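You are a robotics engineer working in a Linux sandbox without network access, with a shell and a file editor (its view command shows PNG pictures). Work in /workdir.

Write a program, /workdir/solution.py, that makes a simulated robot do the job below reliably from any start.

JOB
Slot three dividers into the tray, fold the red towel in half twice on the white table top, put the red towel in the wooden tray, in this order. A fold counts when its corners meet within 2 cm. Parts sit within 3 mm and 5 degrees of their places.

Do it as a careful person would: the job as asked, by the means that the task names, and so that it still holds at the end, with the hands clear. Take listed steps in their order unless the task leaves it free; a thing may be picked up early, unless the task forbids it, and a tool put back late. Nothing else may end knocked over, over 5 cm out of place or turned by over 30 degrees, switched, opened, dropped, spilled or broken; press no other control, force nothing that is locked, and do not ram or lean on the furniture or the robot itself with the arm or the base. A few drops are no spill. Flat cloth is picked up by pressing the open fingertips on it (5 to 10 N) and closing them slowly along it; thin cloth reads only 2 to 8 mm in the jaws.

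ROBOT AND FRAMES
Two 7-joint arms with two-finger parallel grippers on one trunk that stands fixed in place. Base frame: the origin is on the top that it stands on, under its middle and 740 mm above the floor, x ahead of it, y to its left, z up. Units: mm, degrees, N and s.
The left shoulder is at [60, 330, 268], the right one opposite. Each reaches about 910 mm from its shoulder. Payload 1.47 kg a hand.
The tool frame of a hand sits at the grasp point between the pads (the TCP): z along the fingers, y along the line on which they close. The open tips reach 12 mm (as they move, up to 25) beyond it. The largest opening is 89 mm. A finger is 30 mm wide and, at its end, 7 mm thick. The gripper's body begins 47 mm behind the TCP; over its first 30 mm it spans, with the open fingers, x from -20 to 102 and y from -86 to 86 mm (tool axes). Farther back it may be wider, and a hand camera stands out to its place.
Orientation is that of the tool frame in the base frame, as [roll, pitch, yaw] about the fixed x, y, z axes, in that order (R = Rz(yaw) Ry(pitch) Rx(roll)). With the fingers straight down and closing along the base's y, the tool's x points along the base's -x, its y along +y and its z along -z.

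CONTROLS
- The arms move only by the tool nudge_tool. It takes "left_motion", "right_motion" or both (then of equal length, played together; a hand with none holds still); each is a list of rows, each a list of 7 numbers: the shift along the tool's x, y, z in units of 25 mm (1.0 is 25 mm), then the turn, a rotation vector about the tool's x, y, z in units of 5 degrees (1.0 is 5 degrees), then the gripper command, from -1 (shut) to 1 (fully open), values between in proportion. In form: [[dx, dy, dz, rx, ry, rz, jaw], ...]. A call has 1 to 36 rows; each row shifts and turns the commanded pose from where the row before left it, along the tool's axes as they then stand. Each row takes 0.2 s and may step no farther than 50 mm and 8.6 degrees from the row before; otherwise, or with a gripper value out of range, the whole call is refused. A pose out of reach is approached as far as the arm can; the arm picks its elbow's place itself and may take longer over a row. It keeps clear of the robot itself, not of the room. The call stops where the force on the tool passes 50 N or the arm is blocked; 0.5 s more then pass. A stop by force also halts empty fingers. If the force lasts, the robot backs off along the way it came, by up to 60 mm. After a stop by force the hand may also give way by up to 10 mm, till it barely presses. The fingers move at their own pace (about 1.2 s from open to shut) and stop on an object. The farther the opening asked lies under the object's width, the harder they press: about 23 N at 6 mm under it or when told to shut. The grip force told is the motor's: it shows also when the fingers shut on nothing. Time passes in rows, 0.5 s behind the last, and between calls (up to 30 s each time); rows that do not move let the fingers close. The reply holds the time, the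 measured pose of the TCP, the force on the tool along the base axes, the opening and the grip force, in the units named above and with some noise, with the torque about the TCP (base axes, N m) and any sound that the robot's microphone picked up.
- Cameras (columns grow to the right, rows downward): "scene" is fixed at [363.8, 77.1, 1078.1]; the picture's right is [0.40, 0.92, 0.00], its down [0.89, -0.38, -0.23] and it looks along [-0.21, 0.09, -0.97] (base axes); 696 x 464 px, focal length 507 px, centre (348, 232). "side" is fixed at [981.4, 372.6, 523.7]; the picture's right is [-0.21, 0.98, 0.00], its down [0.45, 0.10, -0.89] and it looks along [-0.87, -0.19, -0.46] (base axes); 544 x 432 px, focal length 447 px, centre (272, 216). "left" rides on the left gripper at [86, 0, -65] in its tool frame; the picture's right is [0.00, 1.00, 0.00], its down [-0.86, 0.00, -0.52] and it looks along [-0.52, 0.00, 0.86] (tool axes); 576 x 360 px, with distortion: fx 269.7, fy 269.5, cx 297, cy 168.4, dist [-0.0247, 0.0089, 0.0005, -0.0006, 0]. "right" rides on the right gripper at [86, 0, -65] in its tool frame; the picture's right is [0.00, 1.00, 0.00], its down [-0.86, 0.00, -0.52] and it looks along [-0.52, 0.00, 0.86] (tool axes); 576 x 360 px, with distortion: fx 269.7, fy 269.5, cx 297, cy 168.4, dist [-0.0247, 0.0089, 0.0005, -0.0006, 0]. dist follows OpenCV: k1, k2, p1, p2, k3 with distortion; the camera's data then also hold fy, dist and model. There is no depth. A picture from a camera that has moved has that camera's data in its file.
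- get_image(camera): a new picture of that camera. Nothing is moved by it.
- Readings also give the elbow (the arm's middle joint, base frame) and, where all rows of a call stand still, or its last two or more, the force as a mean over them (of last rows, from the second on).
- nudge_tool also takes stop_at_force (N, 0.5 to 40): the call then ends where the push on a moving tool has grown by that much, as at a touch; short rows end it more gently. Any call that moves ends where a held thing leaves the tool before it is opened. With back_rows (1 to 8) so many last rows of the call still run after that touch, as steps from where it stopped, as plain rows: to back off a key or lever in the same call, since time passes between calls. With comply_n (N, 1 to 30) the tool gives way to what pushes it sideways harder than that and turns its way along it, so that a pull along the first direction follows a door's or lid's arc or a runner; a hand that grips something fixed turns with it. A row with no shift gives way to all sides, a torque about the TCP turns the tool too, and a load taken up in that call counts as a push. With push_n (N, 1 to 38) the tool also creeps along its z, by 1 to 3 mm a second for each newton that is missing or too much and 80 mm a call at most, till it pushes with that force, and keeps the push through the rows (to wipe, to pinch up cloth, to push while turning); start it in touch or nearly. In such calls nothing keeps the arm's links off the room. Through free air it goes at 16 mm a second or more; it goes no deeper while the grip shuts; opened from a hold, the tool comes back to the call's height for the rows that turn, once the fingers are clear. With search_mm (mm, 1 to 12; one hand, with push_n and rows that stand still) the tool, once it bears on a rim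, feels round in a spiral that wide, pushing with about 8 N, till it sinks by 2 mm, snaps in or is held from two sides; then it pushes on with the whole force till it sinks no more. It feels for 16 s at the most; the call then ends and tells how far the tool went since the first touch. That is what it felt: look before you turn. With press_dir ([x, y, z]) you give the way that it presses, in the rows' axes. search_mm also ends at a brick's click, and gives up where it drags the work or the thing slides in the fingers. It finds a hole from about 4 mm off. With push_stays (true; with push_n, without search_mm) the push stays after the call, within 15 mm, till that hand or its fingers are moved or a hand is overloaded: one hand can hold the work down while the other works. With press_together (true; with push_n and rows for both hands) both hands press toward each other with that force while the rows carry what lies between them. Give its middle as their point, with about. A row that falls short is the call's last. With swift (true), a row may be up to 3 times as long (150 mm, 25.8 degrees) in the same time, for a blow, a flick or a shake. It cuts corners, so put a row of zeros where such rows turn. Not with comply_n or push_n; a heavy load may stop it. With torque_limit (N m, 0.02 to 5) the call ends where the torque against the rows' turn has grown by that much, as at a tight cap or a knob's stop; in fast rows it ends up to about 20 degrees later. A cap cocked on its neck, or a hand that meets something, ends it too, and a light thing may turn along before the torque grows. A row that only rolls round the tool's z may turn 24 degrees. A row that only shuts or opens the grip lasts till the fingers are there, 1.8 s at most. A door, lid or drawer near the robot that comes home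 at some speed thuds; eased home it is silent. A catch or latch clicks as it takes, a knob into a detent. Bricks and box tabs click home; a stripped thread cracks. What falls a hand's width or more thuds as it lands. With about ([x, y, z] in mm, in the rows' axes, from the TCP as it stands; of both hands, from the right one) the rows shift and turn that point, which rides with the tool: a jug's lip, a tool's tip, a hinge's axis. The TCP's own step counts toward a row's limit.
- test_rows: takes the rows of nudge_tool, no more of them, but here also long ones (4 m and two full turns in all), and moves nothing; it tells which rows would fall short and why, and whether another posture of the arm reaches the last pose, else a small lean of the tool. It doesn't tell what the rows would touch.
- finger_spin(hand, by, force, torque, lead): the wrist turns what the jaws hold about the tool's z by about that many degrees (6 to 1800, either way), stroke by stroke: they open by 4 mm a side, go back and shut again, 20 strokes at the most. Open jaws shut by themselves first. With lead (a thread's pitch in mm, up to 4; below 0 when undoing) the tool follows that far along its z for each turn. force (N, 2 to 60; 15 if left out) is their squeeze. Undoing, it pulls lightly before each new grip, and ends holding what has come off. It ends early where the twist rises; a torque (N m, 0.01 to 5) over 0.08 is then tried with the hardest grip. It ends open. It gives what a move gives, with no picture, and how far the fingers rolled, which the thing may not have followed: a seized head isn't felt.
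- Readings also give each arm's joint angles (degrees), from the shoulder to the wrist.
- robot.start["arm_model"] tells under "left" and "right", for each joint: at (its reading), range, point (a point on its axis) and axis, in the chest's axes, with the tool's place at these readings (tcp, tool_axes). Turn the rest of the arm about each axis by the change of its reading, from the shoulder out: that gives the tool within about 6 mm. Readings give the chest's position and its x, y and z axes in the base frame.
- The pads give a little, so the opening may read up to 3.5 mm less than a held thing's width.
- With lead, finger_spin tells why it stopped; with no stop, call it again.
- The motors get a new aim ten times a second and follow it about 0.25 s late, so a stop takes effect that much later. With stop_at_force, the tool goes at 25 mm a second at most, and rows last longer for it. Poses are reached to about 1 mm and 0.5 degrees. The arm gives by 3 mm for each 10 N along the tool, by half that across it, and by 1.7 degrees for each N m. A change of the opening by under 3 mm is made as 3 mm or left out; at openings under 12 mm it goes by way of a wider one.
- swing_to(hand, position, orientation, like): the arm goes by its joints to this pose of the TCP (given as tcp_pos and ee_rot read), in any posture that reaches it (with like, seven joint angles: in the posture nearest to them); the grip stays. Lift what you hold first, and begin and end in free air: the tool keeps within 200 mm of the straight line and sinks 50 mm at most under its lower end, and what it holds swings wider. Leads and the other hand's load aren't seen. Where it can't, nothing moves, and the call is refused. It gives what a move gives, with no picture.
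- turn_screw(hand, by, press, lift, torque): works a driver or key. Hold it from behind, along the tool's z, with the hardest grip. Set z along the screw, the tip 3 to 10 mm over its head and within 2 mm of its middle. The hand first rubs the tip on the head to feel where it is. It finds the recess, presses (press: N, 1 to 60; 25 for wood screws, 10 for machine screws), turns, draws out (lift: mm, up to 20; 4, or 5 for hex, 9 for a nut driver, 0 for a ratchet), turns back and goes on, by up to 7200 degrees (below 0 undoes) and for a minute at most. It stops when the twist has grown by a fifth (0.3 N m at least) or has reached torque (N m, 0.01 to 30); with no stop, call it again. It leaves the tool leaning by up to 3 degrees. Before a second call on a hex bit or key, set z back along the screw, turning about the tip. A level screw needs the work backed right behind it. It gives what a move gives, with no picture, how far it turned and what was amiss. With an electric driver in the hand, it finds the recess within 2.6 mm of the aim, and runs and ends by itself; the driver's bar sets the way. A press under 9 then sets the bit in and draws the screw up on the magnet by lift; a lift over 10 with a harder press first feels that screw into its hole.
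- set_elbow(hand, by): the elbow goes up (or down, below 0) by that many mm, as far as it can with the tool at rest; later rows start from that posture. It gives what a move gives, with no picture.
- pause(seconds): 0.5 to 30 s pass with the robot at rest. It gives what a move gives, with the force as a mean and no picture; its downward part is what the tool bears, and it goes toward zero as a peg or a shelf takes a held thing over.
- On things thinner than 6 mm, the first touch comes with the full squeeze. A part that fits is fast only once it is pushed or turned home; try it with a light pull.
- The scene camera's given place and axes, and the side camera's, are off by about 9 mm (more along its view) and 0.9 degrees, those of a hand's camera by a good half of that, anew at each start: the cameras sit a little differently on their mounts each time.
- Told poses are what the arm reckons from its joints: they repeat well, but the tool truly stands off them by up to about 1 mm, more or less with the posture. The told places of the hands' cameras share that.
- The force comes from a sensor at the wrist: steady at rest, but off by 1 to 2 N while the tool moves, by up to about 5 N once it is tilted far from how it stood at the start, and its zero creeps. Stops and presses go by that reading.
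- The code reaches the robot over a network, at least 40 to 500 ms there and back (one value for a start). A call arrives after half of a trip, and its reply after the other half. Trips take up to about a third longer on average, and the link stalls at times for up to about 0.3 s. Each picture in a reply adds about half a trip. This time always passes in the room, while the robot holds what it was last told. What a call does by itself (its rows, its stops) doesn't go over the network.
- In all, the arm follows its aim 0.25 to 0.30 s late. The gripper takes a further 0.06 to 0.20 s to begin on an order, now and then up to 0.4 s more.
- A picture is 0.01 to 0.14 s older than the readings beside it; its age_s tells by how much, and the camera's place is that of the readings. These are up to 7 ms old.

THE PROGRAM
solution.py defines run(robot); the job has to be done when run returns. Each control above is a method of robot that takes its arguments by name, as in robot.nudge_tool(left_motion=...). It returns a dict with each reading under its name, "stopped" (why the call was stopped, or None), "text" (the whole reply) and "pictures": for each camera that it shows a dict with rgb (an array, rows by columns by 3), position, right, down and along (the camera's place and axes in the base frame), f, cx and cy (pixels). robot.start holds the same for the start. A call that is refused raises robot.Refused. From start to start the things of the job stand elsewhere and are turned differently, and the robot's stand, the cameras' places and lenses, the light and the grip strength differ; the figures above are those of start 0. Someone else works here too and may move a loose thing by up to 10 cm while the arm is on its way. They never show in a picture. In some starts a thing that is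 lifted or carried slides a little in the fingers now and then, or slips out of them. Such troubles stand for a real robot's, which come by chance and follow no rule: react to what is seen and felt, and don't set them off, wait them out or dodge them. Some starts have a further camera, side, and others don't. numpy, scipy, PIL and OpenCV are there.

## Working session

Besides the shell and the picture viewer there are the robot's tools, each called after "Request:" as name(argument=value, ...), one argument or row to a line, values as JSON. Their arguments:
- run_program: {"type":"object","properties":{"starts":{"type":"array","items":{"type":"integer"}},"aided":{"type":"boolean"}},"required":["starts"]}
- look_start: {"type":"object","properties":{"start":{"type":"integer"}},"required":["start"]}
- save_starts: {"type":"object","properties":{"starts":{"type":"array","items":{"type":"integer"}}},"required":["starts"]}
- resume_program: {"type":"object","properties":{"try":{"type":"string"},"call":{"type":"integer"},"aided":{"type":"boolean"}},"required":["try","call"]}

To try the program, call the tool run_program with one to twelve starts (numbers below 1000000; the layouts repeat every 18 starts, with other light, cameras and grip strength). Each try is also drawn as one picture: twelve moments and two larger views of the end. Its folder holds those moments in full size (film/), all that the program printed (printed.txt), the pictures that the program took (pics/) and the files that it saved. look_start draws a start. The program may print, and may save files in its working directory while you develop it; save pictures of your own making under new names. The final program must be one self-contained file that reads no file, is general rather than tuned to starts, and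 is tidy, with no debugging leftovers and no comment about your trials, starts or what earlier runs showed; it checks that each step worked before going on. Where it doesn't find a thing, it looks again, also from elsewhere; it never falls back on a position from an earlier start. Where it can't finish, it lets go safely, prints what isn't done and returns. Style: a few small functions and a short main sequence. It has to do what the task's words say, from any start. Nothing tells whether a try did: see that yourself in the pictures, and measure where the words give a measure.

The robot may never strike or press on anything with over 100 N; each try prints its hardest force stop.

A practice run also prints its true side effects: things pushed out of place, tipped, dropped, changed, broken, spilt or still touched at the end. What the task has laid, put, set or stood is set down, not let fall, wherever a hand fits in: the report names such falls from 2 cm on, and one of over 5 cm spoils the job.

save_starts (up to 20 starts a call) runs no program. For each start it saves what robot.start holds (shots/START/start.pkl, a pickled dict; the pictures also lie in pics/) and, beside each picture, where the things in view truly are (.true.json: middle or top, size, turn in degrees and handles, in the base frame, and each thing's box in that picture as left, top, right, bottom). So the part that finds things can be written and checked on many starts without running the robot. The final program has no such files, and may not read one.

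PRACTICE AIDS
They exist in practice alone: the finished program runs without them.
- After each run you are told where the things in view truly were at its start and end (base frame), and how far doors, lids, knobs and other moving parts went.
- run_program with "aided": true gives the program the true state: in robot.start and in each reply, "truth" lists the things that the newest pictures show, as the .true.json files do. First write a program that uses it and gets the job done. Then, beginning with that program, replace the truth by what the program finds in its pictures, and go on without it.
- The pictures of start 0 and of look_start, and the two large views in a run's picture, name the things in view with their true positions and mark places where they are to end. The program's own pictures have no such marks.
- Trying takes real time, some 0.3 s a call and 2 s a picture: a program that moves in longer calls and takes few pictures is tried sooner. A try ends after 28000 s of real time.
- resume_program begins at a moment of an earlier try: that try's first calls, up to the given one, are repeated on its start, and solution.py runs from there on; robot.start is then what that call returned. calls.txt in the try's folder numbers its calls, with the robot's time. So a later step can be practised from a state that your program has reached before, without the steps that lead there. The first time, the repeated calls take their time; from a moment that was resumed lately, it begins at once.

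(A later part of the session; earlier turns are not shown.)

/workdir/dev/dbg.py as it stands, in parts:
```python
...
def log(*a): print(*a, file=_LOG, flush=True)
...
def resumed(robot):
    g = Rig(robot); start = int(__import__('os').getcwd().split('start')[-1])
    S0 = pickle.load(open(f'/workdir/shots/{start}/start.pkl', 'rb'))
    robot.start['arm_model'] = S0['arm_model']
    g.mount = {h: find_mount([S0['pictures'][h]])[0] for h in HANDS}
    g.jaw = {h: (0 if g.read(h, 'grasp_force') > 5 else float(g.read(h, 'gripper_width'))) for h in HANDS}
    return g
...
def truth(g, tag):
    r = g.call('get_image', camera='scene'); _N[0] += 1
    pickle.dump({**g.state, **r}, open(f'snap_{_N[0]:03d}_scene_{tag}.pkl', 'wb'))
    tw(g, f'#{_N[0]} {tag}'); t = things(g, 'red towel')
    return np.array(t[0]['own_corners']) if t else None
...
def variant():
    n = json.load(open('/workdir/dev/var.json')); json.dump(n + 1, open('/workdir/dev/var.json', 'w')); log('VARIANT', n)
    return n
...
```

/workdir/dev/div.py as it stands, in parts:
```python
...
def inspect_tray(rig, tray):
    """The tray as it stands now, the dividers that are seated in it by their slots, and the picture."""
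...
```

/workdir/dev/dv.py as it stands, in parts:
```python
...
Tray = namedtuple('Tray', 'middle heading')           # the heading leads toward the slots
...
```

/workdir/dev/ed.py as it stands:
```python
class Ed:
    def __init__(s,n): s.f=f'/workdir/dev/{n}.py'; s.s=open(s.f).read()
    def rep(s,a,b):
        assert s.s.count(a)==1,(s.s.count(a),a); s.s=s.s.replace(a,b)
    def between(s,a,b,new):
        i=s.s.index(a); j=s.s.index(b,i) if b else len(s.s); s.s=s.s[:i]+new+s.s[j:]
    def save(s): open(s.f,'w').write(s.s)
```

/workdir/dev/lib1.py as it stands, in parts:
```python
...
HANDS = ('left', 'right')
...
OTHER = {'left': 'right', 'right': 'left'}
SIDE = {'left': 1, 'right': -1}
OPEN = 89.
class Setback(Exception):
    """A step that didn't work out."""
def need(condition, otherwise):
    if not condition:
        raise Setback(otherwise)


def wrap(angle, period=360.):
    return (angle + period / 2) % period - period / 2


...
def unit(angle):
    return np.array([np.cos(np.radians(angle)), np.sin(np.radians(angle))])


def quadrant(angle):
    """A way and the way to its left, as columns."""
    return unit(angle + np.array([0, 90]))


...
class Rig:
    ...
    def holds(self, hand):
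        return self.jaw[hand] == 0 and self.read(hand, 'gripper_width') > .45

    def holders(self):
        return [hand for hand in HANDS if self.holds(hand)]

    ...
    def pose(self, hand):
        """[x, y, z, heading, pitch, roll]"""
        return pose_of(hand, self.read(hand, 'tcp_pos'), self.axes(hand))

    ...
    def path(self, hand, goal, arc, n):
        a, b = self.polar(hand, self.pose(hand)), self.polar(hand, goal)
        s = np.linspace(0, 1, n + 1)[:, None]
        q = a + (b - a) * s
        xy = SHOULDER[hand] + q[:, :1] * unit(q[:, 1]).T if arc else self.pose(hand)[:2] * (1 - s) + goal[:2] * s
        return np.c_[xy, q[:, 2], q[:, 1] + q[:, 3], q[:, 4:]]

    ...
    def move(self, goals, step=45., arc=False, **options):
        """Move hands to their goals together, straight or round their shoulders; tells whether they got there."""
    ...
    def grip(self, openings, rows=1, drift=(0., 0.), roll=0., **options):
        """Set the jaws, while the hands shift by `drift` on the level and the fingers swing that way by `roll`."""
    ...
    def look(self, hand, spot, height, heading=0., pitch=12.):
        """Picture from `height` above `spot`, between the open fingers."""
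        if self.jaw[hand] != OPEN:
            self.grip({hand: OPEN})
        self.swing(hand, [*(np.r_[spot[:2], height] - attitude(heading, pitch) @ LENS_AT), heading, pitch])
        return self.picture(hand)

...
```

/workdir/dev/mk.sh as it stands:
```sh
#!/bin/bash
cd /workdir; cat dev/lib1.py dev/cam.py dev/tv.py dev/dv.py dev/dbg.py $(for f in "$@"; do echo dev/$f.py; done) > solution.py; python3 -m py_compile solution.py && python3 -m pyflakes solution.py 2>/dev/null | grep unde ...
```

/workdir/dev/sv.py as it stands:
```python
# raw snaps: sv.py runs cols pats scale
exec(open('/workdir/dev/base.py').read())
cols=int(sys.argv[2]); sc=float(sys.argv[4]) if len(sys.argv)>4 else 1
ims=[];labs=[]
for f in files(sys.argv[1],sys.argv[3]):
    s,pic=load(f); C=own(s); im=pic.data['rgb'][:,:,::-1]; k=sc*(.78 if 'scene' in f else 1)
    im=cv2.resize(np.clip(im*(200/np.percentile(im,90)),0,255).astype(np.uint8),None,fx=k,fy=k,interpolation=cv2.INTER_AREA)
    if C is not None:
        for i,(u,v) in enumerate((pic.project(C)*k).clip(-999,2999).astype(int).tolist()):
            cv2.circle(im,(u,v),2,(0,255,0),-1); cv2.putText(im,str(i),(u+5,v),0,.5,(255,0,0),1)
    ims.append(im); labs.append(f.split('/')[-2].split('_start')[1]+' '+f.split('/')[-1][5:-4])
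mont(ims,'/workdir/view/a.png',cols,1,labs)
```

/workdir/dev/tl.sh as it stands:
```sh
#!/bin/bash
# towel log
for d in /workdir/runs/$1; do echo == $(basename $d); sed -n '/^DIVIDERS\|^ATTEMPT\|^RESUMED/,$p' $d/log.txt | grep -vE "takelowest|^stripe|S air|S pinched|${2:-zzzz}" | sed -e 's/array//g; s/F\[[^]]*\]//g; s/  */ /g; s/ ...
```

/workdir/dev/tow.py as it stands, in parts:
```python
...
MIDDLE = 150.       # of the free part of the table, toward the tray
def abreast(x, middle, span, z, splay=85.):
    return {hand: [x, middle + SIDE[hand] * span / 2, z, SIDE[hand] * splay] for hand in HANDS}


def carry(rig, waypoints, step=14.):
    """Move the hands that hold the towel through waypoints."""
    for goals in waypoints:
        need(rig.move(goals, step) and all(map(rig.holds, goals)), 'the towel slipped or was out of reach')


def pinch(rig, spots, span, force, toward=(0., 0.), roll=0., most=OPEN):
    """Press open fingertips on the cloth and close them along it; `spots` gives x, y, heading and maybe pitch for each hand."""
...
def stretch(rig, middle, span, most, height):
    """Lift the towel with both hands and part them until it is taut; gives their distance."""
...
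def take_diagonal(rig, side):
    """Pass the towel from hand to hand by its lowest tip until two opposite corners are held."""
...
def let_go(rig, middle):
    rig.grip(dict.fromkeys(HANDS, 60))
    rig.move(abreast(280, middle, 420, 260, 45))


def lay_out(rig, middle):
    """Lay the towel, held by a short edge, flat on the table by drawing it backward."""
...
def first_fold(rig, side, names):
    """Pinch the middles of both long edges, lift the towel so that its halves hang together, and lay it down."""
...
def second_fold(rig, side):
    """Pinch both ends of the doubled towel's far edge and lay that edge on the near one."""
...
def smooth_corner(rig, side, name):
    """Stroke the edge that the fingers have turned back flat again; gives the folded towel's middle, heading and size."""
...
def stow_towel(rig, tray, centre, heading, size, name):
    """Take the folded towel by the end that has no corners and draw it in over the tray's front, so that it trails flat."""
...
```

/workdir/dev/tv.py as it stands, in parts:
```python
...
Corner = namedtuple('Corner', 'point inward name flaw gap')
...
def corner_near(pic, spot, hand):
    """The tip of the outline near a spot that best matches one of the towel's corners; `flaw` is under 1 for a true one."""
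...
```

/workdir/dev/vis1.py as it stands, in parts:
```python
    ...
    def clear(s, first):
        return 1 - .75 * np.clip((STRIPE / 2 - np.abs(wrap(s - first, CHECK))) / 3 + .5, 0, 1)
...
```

```bash
cd /workdir/dev; cat cam.py dv.py div.py
```

```text
# ---------------------------------------------------------------- cameras
LENS_AT = np.array([86., 0., -64.5])
LENS_AXES = np.array([[0., 1., 0.], [-.856, 0., -.517], [-.517, 0., .856]])
FINGER = np.array([[[-12.6, 43.67, -20], [-12.6, 43.67, 6]], [[-10, 43.73, 11.2], [10, 43.55, 10.92]],
                   [[16.8, 46.9, 10.5], [16.8, 48.9, 10.55]], [[17.5, 50.3, 7], [17.5, 50.3, 0]],
                   [[10, 56.8, -9], [10, 56.9, -18]]])       # outline of an open finger as its camera sees it


def turn(rotvec):
    return Rotation.from_rotvec(rotvec, degrees=True).as_matrix()


class Picture:
    def __init__(self, data, position, axes):
        self.data, self.position, self.axes = data, position, axes

    @cached_property
    def gray(self):
        return cv2.GaussianBlur(self.data['rgb'].astype(np.float32).mean(2), (0, 0), .6)

    @cached_property
    def colour(self):
        """Per pixel: log brightness, redness and yellowness, all zero on the white table."""
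        L = np.log(cv2.GaussianBlur(self.data['rgb'].astype(np.float32), (0, 0), .7) + 4)
        light, red, yellow = L.mean(2), L[..., 0] - L[..., 1], L[..., 1] - L[..., 2]
        white = light > np.percentile(light, 80)
        return [c - np.median(c[white]) for c in (light, red, yellow)]

    @cached_property
    def pale(self):
        """Per pixel: about 1 on the dividers' pale wood and 0 on all else."""
        light, red, yellow = self.colour
        return np.maximum((yellow - 1.5 * red) * np.exp(light) / .15, -.2)

    @cached_property
    def brown(self):
        light, red, _ = self.colour
        return np.float32((light < -.45) & (np.abs(cv2.blur(red, (3, 3)) - .36) < .24))

    def project(self, points):
        d = self.data
        Y = (points - self.position) @ self.axes.T
        x, y = (Y[..., i] / np.maximum(Y[..., 2], 1e-3) for i in (0, 1))
        k1, k2, p1, p2, _ = d['dist']
        r2 = np.minimum(x * x + y * y, 4)
        g = 1 + r2 * (k1 + r2 * k2)
        return np.stack([d['f'] * (x * g + 2 * p1 * x * y + p2 * (r2 + 2 * x * x)) + d['cx'],
                         d['fy'] * (y * g + p1 * (r2 + 2 * y * y) + 2 * p2 * x * y) + d['cy']], -1)

    def rays(self, pixels):
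        d = self.data
        K = np.array([[d['f'], 0, d['cx']], [0, d['fy'], d['cy']], [0, 0, 1]])
        flat = cv2.undistortPoints(np.array(pixels, float).reshape(-1, 1, 2), K, np.array(d['dist'], float))[:, 0]
        rays = np.c_[flat, np.ones(len(flat))] @ self.axes
        return rays / np.linalg.norm(rays, axis=1, keepdims=True)

    def hit(self, pixels, z):
        """Points at height z that these pixels show."""
        rays = self.rays(pixels)
        return self.position + rays * ((z - self.position[2]) / rays[:, 2:])


def meeting(origins, rays):
    """The point nearest to some rays, and its mean distance from them."""
    across = [np.eye(3) - np.outer(ray, ray) for ray in rays]
    point = np.linalg.solve(sum(across), sum(A @ origin for A, origin in zip(across, origins)))
    return point, np.mean([np.linalg.norm(A @ (point - origin)) for A, origin in zip(across, origins)])


def pick(image, pixels):
    """Values of an image at pixel places; NaN outside of it."""
    flat = pixels.reshape(-1, 2).T[::-1]
    return map_coordinates(image, flat, order=1, cval=np.nan).reshape(pixels.shape[:-1])


def along(segments, spacing, least=2):
    """Points on line segments, and for each a point a little farther on."""
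    points = [(a + (b - a) * s, a + (b - a) * (s + .001)) for a, b in segments
              for n in [int(np.linalg.norm(b - a) / spacing) + least] for s in (np.arange(n) + .5) / n]
    return np.array(points).transpose(1, 0, 2)


def normals(pixels, onward):
    t = onward - pixels
    return t[:, ::-1] * [1, -1] / np.linalg.norm(t, axis=1, keepdims=True)


def steepest(image, pixels, normal, reach):
    """Places near `pixels` where the image rises most steeply along `normal`, and that slope."""
    s = np.arange(-reach - .5, reach + .6, .25)
    profile = pick(image, pixels[:, None] + normal[:, None] * s[:, None])
    slope = gaussian_filter1d(np.nan_to_num(np.gradient(profile, .25, axis=1)), 2.5, axis=1)
    k, i = slope[:, 1:-1].argmax(1) + 1, np.arange(len(pixels))
    a, b, c = slope[i, k - 1], slope[i, k], slope[i, k + 1]
    offset = s[k] + .25 * np.clip((a - c) / np.minimum(2 * (a - 2 * b + c), -1e-9), -1, 1)
    return pixels + normal * offset[:, None], b * np.isfinite(profile).all(1)


def fit_edges(views, guess, reaches, prior, least):
    """Fit parameters so that model edges lie on rising edges of images; gives them and the share of edge found.

    `views` lists (image, model); model(q) gives pixels on the edges and pixels a little farther on, clockwise.
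    """
    q = np.array(guess, float)
    for reach in reaches:
        found = []
        for image, model in views:
            pixels, onward = model(q)
            normal = normals(pixels, onward)
            found.append((model, normal, *steepest(image, pixels, normal, reach)))

        def miss(p):
            return np.concatenate([((model(p)[0] - seen) * normal).sum(1) * (slope > least)
                                   for model, normal, seen, slope in found] + [(p - guess) * prior])

        fit = least_squares(miss, q, loss='cauchy', f_scale=reach / 6, diff_step=1e-5, max_nfev=30)
        q = fit.x
    slopes = np.concatenate([f[3] for f in found])
    return q, np.sum((slopes > least) & (np.abs(fit.fun[:len(slopes)]) < .8)) / max(1, np.sum(slopes != 0))


def find_mount(shots):
    """Shift and turn of a hand camera on its mount, from pictures of its own open fingers."""
    outline = along(np.r_[FINGER, FINGER[:, ::-1] * [1, -1, 1]], 1.2)

    def model(m):
        return Picture(shots[0], LENS_AT + m[:3], LENS_AXES @ turn(m[3:]).T).project(outline)

    images = [Picture(shot, None, None).gray for shot in shots]
    light, normal = np.log(np.max(images, axis=0) + 5), normals(*model(np.zeros(6)))

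    def contrast(m):
        pixels = model(m)[0]
        return np.nansum(np.minimum(pick(light, pixels + 4 * normal) - pick(light, pixels - 4 * normal), .4))

    shifts = product(range(-14, 15, 2), range(-14, 15, 2), range(-12, 13, 4))
    guess = max((np.r_[LENS_AXES.T @ shift, 0, 0, 0] for shift in shifts), key=contrast)
    return fit_edges([(image, model) for image in images], guess, (7, 4, 2.5), [0, 0, 0, .6, .6, .6], 3)


def box(*size):
    return np.array(list(product((-.5, .5), repeat=3))) * size


def outline_of(pic, corners, middle, axes):
    """The edges of a convex body that bound it in a picture, clockwise, in the body's own axes."""
    Y = (middle + corners @ axes.T - pic.position) @ pic.axes.T
    hull = cv2.convexHull((Y[:, :2] / Y[:, 2:]).astype(np.float32), returnPoints=False)[:, 0]
    return np.stack([corners[hull], corners[np.roll(hull, -1)]], 1)


# ---------------------------------------------------------------- seeing the tray and the dividers
TRAY, DIVIDER = box(374, 215, 40), np.r_[box(198, 6, 40), box(190, 6, 48)]
SLOTS = (147.5, 112.5, 77.5)                          # from the tray's middle
Tray = namedtuple('Tray', 'middle heading')           # the heading leads toward the slots
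Divider = namedtuple('Divider', 'middle axes share')  # axes: length, thickness and height, as of a tool that holds its faces
Hold = namedtuple('Hold', 'hand offset pitch by_edges')


def best_patch(pic, image, z, spot, reach, sizes, pull=0.):
    """Contrast, middle, heading and width of the level rectangle that stands out most; `pull` favours one through `spot`."""
    s = np.arange(-reach, reach + 1, 2.)
    plan = np.float32(np.nan_to_num(pick(image, pic.project(lifted(spot + grid(s, s), z))), nan=.3))
    found = []
    for heading in range(-90, 90, 2):
        turned = cv2.warpAffine(plan, cv2.getRotationMatrix2D((reach / 2, reach / 2), -heading, 1), plan.shape)
        for size in sizes:
            cells = np.int32(size)[::-1] // 4 * 2 + 1
            inner, outer = (cv2.boxFilter(turned, -1, n, normalize=False) for n in (cells, cells + 10))
            contrast = inner / cells.prod() - (outer - inner) / ((cells + 10).prod() - cells.prod())
            i, j = np.unravel_index(np.argmax(contrast - pull * np.abs(s)), plan.shape)
            found.append((contrast[i, j] - pull * abs(s[j]), contrast[i, j], spot + quadrant(heading) @ s[[i, j]], heading, size[1]))
    return max(found, key=lambda patch: patch[0])[1:]


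def see_tray(pic, known=None):
    """The tray in a picture, or None. Its slots lie at the end with the pale ribs, or at the same end as known."""
    spot = known.middle if known else pic.hit([[297, 168]], 40)[0, :2]
    contrast, middle, heading, _ = best_patch(pic, pic.brown, 40, spot, 380 if known else 520, [(376, 216)])
    log('tray', contrast, middle, heading) #D
    if contrast < .4:
        return None
    outline = along(outline_of(pic, TRAY, np.r_[middle, 20], turn([0, 0, heading])), 3)

    def model(q):
        return pic.project(np.r_[q[:2], 20] + outline @ turn([0, 0, q[2]]).T)

    q, _ = fit_edges([(-cv2.blur(pic.brown, (3, 3)), model)], np.r_[middle, heading], (14, 5), .05, .1)
    q, share = fit_edges([(pic.gray, model)], q, (3, 1.5), .05, 4)
    log('rim', np.round(q, 2).tolist(), share) #D
    if known:
        return Tray(q[:2], heading_near(q[2], known.heading))
    ribs = grid(np.arange(66, 160, 2), [-95, -92, 92, 95])
    lights = [pick(pic.colour[0], pic.project(lifted(q[:2] + ribs @ quadrant(q[2] + end).T, 38))) for end in (0, 180)]
    ripples = [np.nan_to_num(np.diff(light, axis=0)).std() for light in lights]
    log('ribs', ripples) #D
    return Tray(q[:2], q[2] + 180 * np.argmax(ripples))


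def fit_divider(pics, middle, axes, reaches, prior, shine=0.):
    """Refine a divider's place on its outline; `prior` holds back its shift, its turn and how much thicker it may look.

    `shine` lets brightness count beside colour, for a dark background.
    """
    def model(pic):
        outline = along(outline_of(pic, DIVIDER, middle, axes), 3, 5)
        return lambda q: pic.project(middle + (q[:3] + outline * [1, 1 + q[6] / 6, 1] @ turn(q[3:6]).T) @ axes.T)

    images = [-np.minimum(pic.pale, 1 if not shine else .7) - shine * pic.gray / np.percentile(pic.gray, 90) for pic in pics]
    for reach in reaches:
        q, share = fit_edges(list(zip(images, map(model, pics))), np.zeros(7), [reach], np.array(prior), .08)
        middle, axes = middle + axes @ q[:3], axes @ turn(q[3:6])
    return Divider(middle, axes, share)


def in_slot(tray, slot):
    """A divider as it sits in a slot, its length pointing away from the robot."""
    heading = heading_near(tray.heading + 90, 90 * np.sign(tray.middle[1]))
    return Divider(np.r_[tray.middle + slot * unit(tray.heading), 30], attitude(heading), 1.)


def is_seated(pic, place):
    """Whether a divider's top edge shows all along a slot, and no farther."""
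    x = np.arange(-106, 107.)
    top = pick(pic.pale, pic.project(place.middle + lifted(grid(x, np.arange(-3, 4)), -24) @ place.axes.T)).max(1) > .2
    log('seated', top[np.abs(x) < 92].mean(), x[top].min(initial=0), x[top].max(initial=0)) #D
    return top[np.abs(x) < 92].mean() > .9 and top[np.abs(x) > 101].sum() < 3


def spot_divider(pic, spot, reach, seated, pull=0.):
    """Rough middle, heading and width of a divider that isn't one of the seated ones, or None."""
    image = np.clip(pic.pale / .6, 0, 1)
    for middle, axes, _ in seated:
        cv2.fillConvexPoly(image, cv2.convexHull(np.int32(pic.project(middle + box(204, 12, 52) @ axes.T))), 0)
    contrast, *patch = best_patch(pic, image, 30, spot, reach, ((214, 7), (214, 20), (200, 34), (182, 44)), pull)
    log('spot', contrast, *patch) #D
    return patch if contrast > .35 else None


def held_divider(pic, tcp, axes, hold):
    """The divider in the fingers, from its edges and the front end that the hand's own camera sees."""
    x, axes = np.arange(10, 88, .5), axes @ turn([0, -hold.pitch, 0])
    middle, bottom = (20, 23) if hold.by_edges else (25, 49)
    strip = pick(pic.pale, pic.project(tcp + lifted(grid(x, [-1, 0, 1]), bottom) @ axes.T)).mean(1)
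    end = x[np.argmax(np.cumsum(np.clip(np.nan_to_num(strip), 0, .6) - .25))]
    return fit_divider([pic], tcp + axes @ [end - 99, 0, middle], axes @ turn([90 * hold.by_edges, 0, 0]), (8, 4, 2), [.02, .1, .1, 1, .1, .1, 30], 2)


# ---------------------------------------------------------------- handling the dividers
# `side` is 1 where the tray stands on the left and -1 where it stands on the right.
CARRY = 200.    # height at which a divider clears all things, even if it hangs askew


def lookouts(rig, side):
    """Pictures from high up that cover the table between them."""
    near, far = HANDS[::side]
    for hand, x, y in ((near, 390, -40), (near, 380, 330), (near, 330, 620), (near, 520, 100), (far, 390, -330)):
        rig.stand_clear(OTHER[hand])
        yield rig.look(hand, [x, y * side], 450)


def find_tray(rig):
    for x in (400, 330, 480):
        for hand in HANDS:
            tray = see_tray(rig.look(hand, [x, 480 * SIDE[hand]], 500))
            if tray:
                return see_tray(rig.look(hand, tray.middle + [0, 60 * SIDE[hand]], 420, 90 * SIDE[hand])) or tray
    raise Setback('the tray is not in view')


def inspect_tray(rig, tray):
    """The tray as it stands now, the dividers that are seated in it by their slots, and the picture."""
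    side = int(np.sign(tray.middle[1]))
    for height in (330, 450, 330, 330):
        above = in_slot(tray, SLOTS[1]).middle + in_slot(tray, 0).axes @ [60, 0, 0]
        pic = rig.look(HANDS[::side][0], above, height, 90 * side)
        seen = see_tray(pic, tray)
        if seen and np.linalg.norm(seen.middle - tray.middle) < 25:
            return seen, {slot: in_slot(seen, slot) for slot in SLOTS if is_seated(pic, in_slot(seen, slot))}, pic
        tray = seen or find_tray(rig)
    raise Setback('the tray is not in view')


def pose_for(hold, middle, axes):
    """The tool's pose that holds a divider that way; `axes` are the divider's length, the way between the fingers and the way along them."""
    return pose_of(hold.hand, middle + axes @ [hold.offset, 0, -20 if hold.by_edges else -25], axes @ turn([0, hold.pitch, 0]))


def best_grasp(side, divider):
    """How to take a divider, and the tool's pose for it: by its edges if it lies flat, else by its faces."""
    by_edges, found = abs(divider.axes[2, 1]) > .7, []
    hands, down = HANDS[::-side if by_edges else side], divider.axes[:, 1 if by_edges else 2]
    for (offset, pitch), hand, way in product(((30, 0), (60, 0), (80, -20)), hands, (1, -1)):
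        x, z, hold = divider.axes[:, 0] * way, down * -np.sign(down[2]), Hold(hand, offset, pitch, by_edges)
        pose = pose_for(hold, divider.middle, np.c_[x, np.cross(z, x), z])
        wrist, camera = backed(pose, 180)[:2], pose[:2] + 105 * x[:2]
        own, twist = wrist - SHOULDER[hand], abs(wrap(pose[3] - bearing(wrist - SHOULDER[hand])))
        room = min(0, np.hypot(*own) - 215, 700 - np.hypot(*own), np.linalg.norm(wrist - SHOULDER[OTHER[hand]]) - 148, 2 * (145 - twist),
                   np.hypot(*wrist) - 140, max(wrist[0] - 65, wrist[1] * SIDE[hand]),
                   *[np.linalg.norm(point - post) - 105 for post in (0, *SHOULDER.values()) for point in (camera, pose[:2])])
        found.append((hands.index(hand) + offset / 100 - pitch / 10 + twist / 1000 - room, hold, pose))
    return min(found, key=lambda grasp: grasp[0])[1:]


def locate_divider(rig, side, patch, seated):
    """Look at a divider from right above it, and from both sides too if it doesn't stand upright."""
    near, far = HANDS[::side]
    hand = near if np.linalg.norm(patch[0] - SHOULDER[near]) < 720 else far
    rig.stand_clear(OTHER[hand])

    def view(across):
        ahead = wrap(heading, 180) if np.linalg.norm(spot - SHOULDER[hand]) > 300 else heading_near(heading, bearing(spot - SHOULDER[hand]))
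        return rig.look(hand, spot + quadrant(ahead) @ [30, across], 260, ahead, 20)

    for _ in range(3):
        spot, heading, _ = patch
        pic = view(0)
        patch = spot_divider(pic, spot, 260, seated, .004) or spot_divider(pic, spot, 260, seated)
        need(patch, 'a divider was lost from view')
        if np.linalg.norm(patch[0] - spot) < 12 and abs(wrap(patch[1] - heading, 180)) < 15:
            break
    spot, heading, width = patch
    if width < 25:
        return fit_divider([pic], np.r_[spot, 29], attitude(heading), (14, 7, 3, 2), [.02, .05, 3, 9, 3, .05, .1])
    pics = [pic, view(70), view(-70)]
    fits = [fit_divider(pics, pic.hit(pic.project(np.r_[spot, 30]), z)[0], attitude(heading, 0, roll), (22, 12, 6, 3, 2), [.02] * 6 + [9])
            for z in (5, 30, 55) for roll in (-45, 0, 45, 90)]
    return max(fits, key=lambda fit: fit.share)


def backed(pose, distance):
    return np.r_[pose[:3] - distance * attitude(*pose[3:])[:, 2], pose[3:]]


def bring(rig, hand, *poses, arc=False):
    for pose in poses:
        need(rig.move({hand: pose}, 35, arc) and rig.holds(hand), 'a divider slipped or was out of reach')


def hand_over(rig, hold):
    """Pass a divider to the other hand, which takes it by its faces at the free end."""
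    giver, taken = hold.hand, Hold(OTHER[hold.hand], 62, 0, False)
    rig.park(taken.hand)
    pose = pose_for(hold, np.array([310, 0, 150]), attitude(180, 0, 45 * hold.by_edges * SIDE[giver]))
    bring(rig, giver, [300, 0, CARRY, rig.pose(giver)[3], hold.pitch], pose)
    for _ in range(3):
        held = held_divider(rig.picture(giver), rig.read(giver, 'tcp_pos'), rig.axes(giver), hold)
        log('to hand over', held.middle, angles_of(held.axes), held.share); dv(rig) #D
        x, z = -held.axes[:, 0], held.axes[:, 2] * -np.sign(held.axes[2, 2])
        pose = pose_for(taken, held.middle, np.c_[x, np.cross(z, x), z])
        rig.grip({taken.hand: 50})
        rig.swing(taken.hand, backed(pose, 80) + [40, 0, 0, 0, 0, 0])
        rig.move({taken.hand: backed(pose, 60)})
        if rig.move({taken.hand: pose}, 15, stop_at_force=8):
            rig.grip({taken.hand: 0})
        show(rig, 'handed') #D
        if rig.holds(taken.hand):
            withdraw(rig, giver, 70 if hold.by_edges else 40)
            return taken
        withdraw(rig, taken.hand, 50)
        need(rig.holds(giver), 'a divider slipped')
    raise Setback('a divider was missed by the other hand')


def withdraw(rig, hand, opening):
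    """Open a hand and take it away from the other one."""
    rig.grip({hand: opening})
    rig.move({hand: backed(rig.pose(hand), 70)}, 25)
    rig.move({hand: [300, 160 * SIDE[hand], 300, rig.pose(hand)[3]]})
    rig.stand_clear(hand)


def fetch_divider(rig, side, pic, seated):
    """Get a divider that isn't seated into the hand on the tray's side, upright and held by its faces."""
    near, far = HANDS[::side]
    patches = (spot_divider(pic, pic.hit([[297, 168]], 30)[0, :2], 460, seated) for pic in chain([pic], lookouts(rig, side)))
    patch = next(filter(None, patches), None)
    need(patch, 'no further divider is in view')
    divider = locate_divider(rig, side, patch, seated)
    hold, pose = best_grasp(side, divider)
    hand, width, opening = (hold.hand, 47, 64) if hold.by_edges else (hold.hand, 6, 26)
    log('divider', divider.middle, divider.share, hold, pose); dv(rig) #D
    rig.stand_clear(OTHER[hand])
    rig.jaw[hand] = opening
    rig.swing(hand, backed(pose, 90))
    need(rig.move({hand: backed(pose, 40)}, 25), 'a divider is out of reach')
    rig.move({hand: backed(pose, -3 * hold.by_edges)}, 5 if hold.by_edges else 12, stop_at_force=3 if hold.by_edges else 6)
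    if hold.by_edges:
        rig.move({hand: backed(rig.pose(hand), 3)})
    rig.grip({hand: 0})
    show(rig, 'gripped') #D
    if abs(rig.read(hand, 'gripper_width') - width) > 4:
        rig.grip({hand: opening})
    rig.shift(hand, CARRY, 20)
    need(rig.holds(hand), 'a divider was missed')
    while hold.by_edges or hold.pitch or hold.hand == far:
        hold = hand_over(rig, hold)
    return hold


def insert_divider(rig, hold, tray, slot):
    """Lower the held divider into a slot; where it lands on a rim or rib, lift it, look again and try a little to the side."""
    hand, side, lever = hold.hand, SIDE[hold.hand], 0
    if rig.pose(hand)[1] * side < 200:
        bring(rig, hand, [360, 220 * side, CARRY, 10 * side], arc=True)
    for along, across in ((0, 0), (0, 0), (1.5, 0), (0, 1.7), (0, -1.7), (3, 0), (1.5, 3), (1.5, -3)):
        for _ in range(3):
            place, known = in_slot(tray, slot), tray
            rig.swing(hand, [*(place.middle[:2] + 30 * place.axes[:2, 0]), CARRY, bearing(place.axes[:, 0]), 10])
            need(rig.holds(hand), 'a divider slipped')
            pic = rig.picture(hand)
            tray = see_tray(pic, known)
            need(tray, 'the tray was lost from view')
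            if np.linalg.norm(tray.middle - known.middle) < 10:
                break
        tcp, axes, place = rig.read(hand, 'tcp_pos'), rig.axes(hand), in_slot(tray, slot)
        held = held_divider(pic, tcp, axes, hold)
        log('held', axes.T @ (held.middle - tcp), Rotation.from_matrix(axes.T @ held.axes).as_rotvec(degrees=True), held.share, 'place', place.middle); dv(rig, hand) #D
        need(held.share > .5 and (tcp - held.middle) @ held.axes[:, 2] > -41 and abs(held.axes[:, 0] @ axes[:, 2]) < .25, 'a divider slid in the fingers')
        back = place.axes @ held.axes.T
        seat = place.middle + place.axes @ [-along * np.sign(lever), across, 0] + back @ (tcp - held.middle)
        above, below = (pose_of(hand, seat + [0, 0, z], back @ axes) for z in (44, -4))
        bring(rig, hand, above, above)
        log('above', rig.pose(hand) - above) #D
        before = rig.read(hand, 'wrist_torque')
        rig.move({hand: below}, 4, stop_at_force=10)
        lever = (rig.read(hand, 'wrist_torque') - before) @ place.axes[:, 1]
        show(rig, 'down %.1f lever %.2f' % (rig.pose(hand)[2] - seat[2], lever)) #D
        if rig.pose(hand)[2] < seat[2] + 8 or not rig.holds(hand):
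            return rig.grip({hand: 22})
        rig.move({hand: above}, 15)
    raise Setback('a divider did not go into its slot')


def set_down(rig, hand, tray):
    """Stand a held divider on the tray's free floor, or else lower it to the table's middle, and let go."""
    if SIDE[hand] * tray.middle[1] > 0 and rig.read(hand, 'gripper_width') < 10:
        heading = heading_near(tray.heading, 0)
        pose = [*(tray.middle - 55 * unit(tray.heading) + 35 * unit(heading)), CARRY, heading]
    else:
        pose = [320, 120 * np.sign(tray.middle[1]), CARRY, -40 * SIDE[hand]]
    rig.shift(hand, CARRY)
    rig.swing(hand, pose)
    if rig.holds(hand):
        rig.shift(hand, 20, 5, stop_at_force=6)
        show(rig, 'set down') #D
        rig.grip({hand: rig.read(hand, 'gripper_width') + 20})


def slot_dividers(rig, tray):
    """Fill the tray's slots; gives the tray as it stands then."""
    side = int(np.sign(tray.middle[1]))
    for _ in range(14):
        for hand in HANDS:
            if rig.pose(hand)[2] < 140:
                rig.shift(hand, 150, 20)
        rig.stand_clear(HANDS[::side][1])
        tray, seated, pic = inspect_tray(rig, tray)
        if len(seated) == len(SLOTS):
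            return tray
        try:
            hold = fetch_divider(rig, side, pic, list(seated.values()))
            insert_divider(rig, hold, tray, next(slot for slot in SLOTS if slot not in seated))
        except Setback as setback:
            log('SETBACK', setback, rig.state['t'], _C[0]) #D
            for hand in rig.holders():
                set_down(rig, hand, tray)
    raise Setback('the dividers are not all in their slots')
```

```bash
cd /workdir/dev; cp tow.py tow5.py; cp tv.py tv5.py; cat > /tmp/e.py <<'EOF'
import sys; sys.path.insert(0,'/workdir/dev')
from ed import Ed
e=Ed('tow')
e.rep('''def take_diagonal(rig, side):
    """Pass the towel from hand to hand by its lowest tip until two opposite corners are held."""''','''def take_diagonal(rig, side, names):
    """Pass the towel from hand to hand by its lowest tip until two opposite corners are held; gives their distance."""''')
e.rep('''        if length > 495:
            return
''','''        if length > 485:
            return length - 12
''')
e.rep('''            rig.grip({holder: OPEN})
    raise Setback('two opp''','''            rig.grip({holder: OPEN})
            names.clear()
    raise Setback('two opp''')
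e.between('def free_corner','def lay_out','''def let_go(rig, hands, middle):
    rig.grip(dict.fromkeys(hands, 60))
    rig.move({hand: abreast(280, middle, 420, 260, 45)[hand] for hand in hands})


def take_corner(rig, hand, middle, end):
    """Pinch the trailing corner on one hand's side (`end`), with the pleat along its short edge; gives its name, or None."""
    for opening, force, flaw in ((40, 7, 1.4), (46, 9, 1.7), (52, 10, 1.7)):
        corner = trailing_corner(rig.look(hand, [400, middle + 60 * SIDE[end]], 240, 0, 15), middle, SIDE[end])
        log('corner', corner) #D
        if corner.flaw > flaw:
            return None
        heading = wrap(corner.inward + 180 - 45 * SIDE[end])
        inset = np.array([20, 10 + opening / 2]) + .7 * max(0, corner.gap - 5)
        if pinch(rig, {hand: [*(corner.point - quadrant(heading) @ (inset * [1, SIDE[end]])), heading]}, opening, force):
            return corner.name


def take_edge(rig, side):
    """Get the towel from one hand into both, pinched flat at the ends of a short edge; gives the name of each hand's corner.

    Drawn onto the table by a diagonal, the towel trails its other two corners flat. Tips taken in the air are twisted, so they are given up.
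    """
    middle, names = 140 * side, {}
    for _ in range(5):
        span = 425 if len(names) == 2 else take_diagonal(rig, side, names) if len(rig.holders()) < 2 else 524
        carry(rig, [abreast(350, middle, span - 34, 400)], 25)
        if len(names) == 2 and not variant(): #D
            span = stretch(rig, middle, 400, 480, 400) - 8 #D
        truth(rig, 'diagonal') #D
        carry(rig, [abreast(x, middle, span, z) for x, z in ((545, 305), (300, 172), (195, 75))], 18)
        if names:
            # The far hand's corner ends on top, where corners 0 and 2 stay flat best.
            keeper = min(names, key=lambda hand: names[hand] % 2 == (SIDE[hand] == side))
            let_go(rig, [OTHER[keeper]], middle)
            name = take_corner(rig, OTHER[keeper], middle, keeper)
            if name is not None:
                return {OTHER[keeper]: name, keeper: name ^ 1}
        let_go(rig, HANDS, middle)
        names = {}
        for hand in HANDS[::side]:
            name = take_corner(rig, hand, middle, hand)
            if name is not None:
                names[hand] = name
            if rig.holders() == [hand]:
                x, y = rig.pose(hand)[:2]
                carry(rig, [{hand: [x - 50, y + 80 * SIDE[hand], 85, 85 * SIDE[hand]]}], 20)
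            elif not rig.holds(hand):
                let_go(rig, [hand], middle)
        need(names, 'no corner lay free')
    raise Setback('a short edge was not caught')


''')
e.rep('''    carry(rig, [abreast(x, middle, span, z, 80) for x, z in ((545, 420), (190, 70))], 28)
    let_go(rig, middle)''','''    carry(rig, [abreast(x, middle, span, z, 80) for x, z in ((545, 420), (190, 70))], 28)
    let_go(rig, HANDS, middle)''')
e.rep('''((295, 130), (220, 40))])
    let_go(rig, middle)''','''((295, 130), (220, 40))])
    let_go(rig, HANDS, middle)''')
e.rep('''    take_diagonal(rig, side)
    names = take_edge''','''    names = take_edge''')
e.save()
e=Ed('tv')
e.rep('''def corner_near(pic, spot, hand):
    """The tip of the outline near a spot that best matches one of the towel's corners; `flaw` is under 1 for a true one."""''','''def trailing_corner(pic, middle, side):
    """Of the outline's tips that point ahead on one side of the middle, the best match of a corner; `flaw` is under 1 for a true one."""''')
e.rep("margins[::SIDE[hand]]","margins[::-side]")
e.rep("[Corner(spot, 0, 0, np.inf, 0)]","[Corner(None, 0, 0, np.inf, 0)]")
e.rep("if np.linalg.norm(tip - spot) < 70 else ()","if tip[0] > 280 and -15 < (tip[1] - middle) * side < 170 and unit(inward)[0] < -.4 else ()")
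e.save()
EOF
python /tmp/e.py; echo 0 > var.json
cat > x19.py <<'EOF'
@guarded
def run(robot):
    rig = resumed(robot); side = 1; log('RESUMED')
    try:
        names = take_edge(rig, side); log('names', names)
        lay_out(rig, MIDDLE * side)
        first_fold(rig, side, names)
        second_fold(rig, side)
        top = names[HANDS[::side][1]]
        packet = *smooth_corner(rig, side, top), top; log('FOLDED', packet, _C[0])
        tray = inspect_tray(rig, Tray(np.array([222., 550.]), 180.))[0]
        stow_towel(rig, tray, *packet); log('STOWED')
    except Setback as e:
        log('SETBACK', e); truth(rig, 'setback')
EOF
./mk.sh div tow x19; grep -E "S air|lowest|length" ../runs/094*/log.txt | cut -c1-200 | head -12
```

```text
  T #17 takelowest t 166.3 call 95 ([[263, 113, 475], [296, 63, 450], [341, 58, 434], [372, 10, 435]], 0.12, 695.0, 'spread', 155)
  T #18 takelowest t 168.1 call 97 ([[263, 113, 475], [296, 62, 450], [340, 58, 434], [371, 9, 435]], 0.12, 695.0, 'spread', 155)
  T #19 takelowest t 169.7 call 99 ([[263, 113, 475], [296, 63, 450], [341, 59, 434], [372, 10, 435]], 0.12, 695.0, 'spread', 155)
  T #20 takelowest t 171.4 call 101 ([[264, 113, 476], [297, 63, 450], [342, 59, 434], [372, 10, 435]], 0.12, 695.0, 'spread', 154)
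lowest (array([370.6,  12.1, 435.2]), [57.88033, 54.251705, 41.323994])
  T #21 takelowest t 179.7 call 105 ([[360, 116, 455], [281, 101, 457], [329, 30, 426], [283, -6, 422]], 0.13, 690.0, 'spread', 147)
  T #22 takelowest t 181.3 call 107 ([[361, 116, 455], [282, 101, 456], [330, 31, 426], [284, -6, 422]], 0.13, 689.0, 'spread', 147)
  T #23 takelowest t 183.0 call 109 ([[360, 116, 455], [281, 101, 457], [330, 31, 426], [284, -6, 422]], 0.13, 689.0, 'spread', 147)
lowest (array([283.2,  -4. , 423.7]), [25.721224, 10.28617, 30.903322])
  S air t 190.2 call 113 | l [ 310   70  691 -111   20    0] F[0.1, 0.6, 0.1] w2.4 | r [284  -8 464 -76 -90   0] F[-0.1, -0.4, 0.4] w2.0 
length 266.29231528393734
  T #24 takelowest t 213.7 call 122 ([[336, 106, 277], [337, 19, 151], [263, 77, 391], [313, 73, 696]], 0.13, 696.0, 'spread', 548)
```

Request:
resume_program(
  try="094_start10",
  call=132,
  aided=true,
)

```text
start 10: the program ran to its end; ended at 580 s after 183 calls; force stops 0; side effects: none; picture: runs/095_start10/film.png
truly, at the start (base frame, mm): tray divider middle [296.0, -152.0, 30.0], turned 173.0 degrees; tray divider middle [301.0, -112.0, 30.0], turned 173.0 degrees; tray divider middle [306.0, -72.0, 30.0], turned 173.0 degrees; red towel middle [234.0, 74.0, 20.0], its own corners [[328.0, 141.0, 1.0], [240.0, 188.0, 23.0], [83.0, 20.0, 1.0], [293.0, -11.0, 3.0]], 26% lying open; white table top top [100.0, 200.0, 0.0], turned 90.0 degrees; wooden tray top [274.0, 550.0, 6.0], turned 90.0 degrees; wooden tray middle [222.0, 550.0, 20.0], turned 90.0 degrees; slotted block middle [301.0, -112.0, 11.0], turned 173.0 degrees
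truly, at the end (base frame, mm): tray divider middle [145.0, 551.0, 30.0], turned -90.0 degrees; tray divider middle [110.0, 552.0, 30.0], turned -90.0 degrees; tray divider middle [74.0, 551.0, 30.0], turned -90.0 degrees; red towel middle [325.0, 536.0, 23.0], its own corners [[459.0, 512.0, -9.0], [297.0, 487.0, 41.0], [394.0, 647.0, 8.0], [463.0, 541.0, -11.0]], 30% lying open; white table top top [100.0, 200.0, 0.0], turned 90.0 degrees; wooden tray top [275.0, 551.0, 6.0], turned 90.0 degrees; wooden tray middle [222.0, 551.0, 20.0], turned 90.0 degrees
```

```bash
cd /workdir; dev/tl.sh '095*' 'xxx' 190; cd dev; python sv.py '095*' 4 'snap' .8
```

```text
== 095_start10
RESUMED
 T #1 diagonal c 2 ([[320,212,128],[352,399,391],[319,89,143],[351,-110,400]],0.19,414.0,'spread',509)
 T #2 takecorner c 10 ([[396,202,1],[156,417,11],[401,82,1],[128,-94,1]],0.57,34.0,'spread',511)
corner Corner(point=([394.2,201.8]),inward=179.78,name=0,flaw=0.86,gap=1.29)
 S closed c 15 | l [360 194 27 -45 0 0] w2.4 | r [280 -70 261 -45 0 0] w60.0 
 T #3 takecorner c 20 ([[312,300,52],[170,419,8],[411,211,1],[243,-68,1]],0.47,73.0,'spread',492)
corner Corner(point=None,inward=0,name=0,flaw=inf,gap=0)
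lowest (([282.8,89.3,161.7]),[49.39,52.86,47.32])
lowest (([329.6,64.8,165. ]),[34.86,44.04,49.85])
length 524.99
 T #11 diagonal c 49 ([[365,406,373],[383,117,238],[351,-108,401],[324,83,136]],0.21,411.0,'spread',514)
 T #12 takecorner c 57 ([[184,423,43],[408,201,1],[205,-119,1],[398,92,1]],0.51,54.0,'spread',544)
corner Corner(point=([405.9,202.3]),inward=-177.70,name=1,flaw=0.62,gap=0.61)
 S closed c 62 | l [196 396 75 85 0 0] w1.6 | r [372 195 26 -43 0 0] w2.0 
names {'right': 1,'left': 0}
 S taut 306 c 75 | l [350 303 480 85 0 0] w1.6 | r [350 -2 479 -85 0 0] w2.0 
 T #13 curtain c 78 ([[562,325,434],[563,3,405],[529,-9,39],[555,316,56]],0.09,443.0,'spread',518)
 T #14 firstfold c 87 ([[181,329,3],[225,14,3],[460,37,-110],[451,357,-51]],0.66,24.0,'spread',419)
front 457.0 -0.41
 T #15 frontend c 89 ([[181,329,3],[225,14,3],[460,37,-110],[451,357,-51]],0.66,24.0,'spread',419)
seeming 69.16
ends {'left': ([301.5,290.4]),'right': ([351.2,40.8])} 11.25 299.44
 S closed c 97 | l [300 289 26 102 0 0] w2.4 | r [347 42 26 -78 0 0] w2.8 
 S taut 277 c 101 | l [350 288 270 85 0 0] w2.4 | r [350 12 270 -85 0 0] w2.8 
 T #16 double c 104 ([[510,318,29],[505,-2,26],[536,-16,27],[521,311,25]],0.07,242.0,'spread',335)
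 T #17 secondfold c 113 ([[399,325,1],[412,3,1],[413,-11,1],[405,318,3]],0.51,15.0,'spread',336)
rect [304.9 154.1] 1.70 [207. 325.2] 0.98
 S closed c 120 | l [215 35 27 180 0 1] w14.0 | r [371 38 28 1 -10 -1] w12.4 
 S again c 124 | l [ 214 38 28 -180 0 1] w11.2 | r [370 41 28 1 -10 0] w13.2 
 S again c 128 | l [214 39 27 180 0 1] w5.6 | r [370 42 28 1 -10 0] w12.8 
 S again c 132 | l [214 39 27 180 0 1] w5.6 | r [370 43 28 1 -10 0] w13.2 
 T #18 secondfold c 138 ([[403,209,1],[267,-32,1],[398,74,59],[410,199,3]],0.33,76.0,'spread',276)
 T #19 secondfold c 139 ([[403,209,1],[267,-32,1],[398,73,59],[410,199,3]],0.33,76.0,'spread',276)
seen {'left': ([200.7,211.9]),'right': ([408.8,212. ])} bite 49.95
 T #20 seepacket c 149 ([[403,209,1],[260,25,1],[406,206,4],[410,199,3]],0.28,26.0,'spread',233)
packet [300.3 121.3] -1.30 [208. 175.5] 0.95
stack [407.4 207.5] [36.5 6.6]
 T #21 seepacket c 157 ([[403,209,1],[260,25,1],[406,206,4],[410,199,3]],0.28,26.0,'spread',233)
packet [299.8 121.2] -1.30 [208.8 175.5] 0.95
stack [407.3 206.6] [-8.3 6. ]
FOLDED (([299.8,121.2]),-1.30,([208.8,175.5]),1) 157
 P 22 inspecttray call 160
tray 0.81 [220. 550.] 0
rim [221.6,551.23,0.05] 0.63
seated 1.0 -96.0 98.0
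seated 1.0 -96.0 99.0
seated 1.0 -95.0 98.0
 S closed c 166 | l [260 121 29 89 0 0] w8.0  
 T #23 hanging c 170 ([[385,107,1],[385,55,168],[395,172,50],[395,114,2]],0.12,251.0,'spread',176)
 T #24 laid c 178 ([[458,509,-7],[293,487,41],[394,647,8],[461,539,-10]],0.29,61.0,'spread',192)
 T #25 seepacket c 183 ([[459,512,-9],[297,487,41],[394,647,8],[463,541,-11]],0.3,60.0,'spread',189)
packet [322.5 540.8] 13.47 [221.6 223.4] 0.80
stack [390.3 655.1] [2.6 2.2]
STOWED
```

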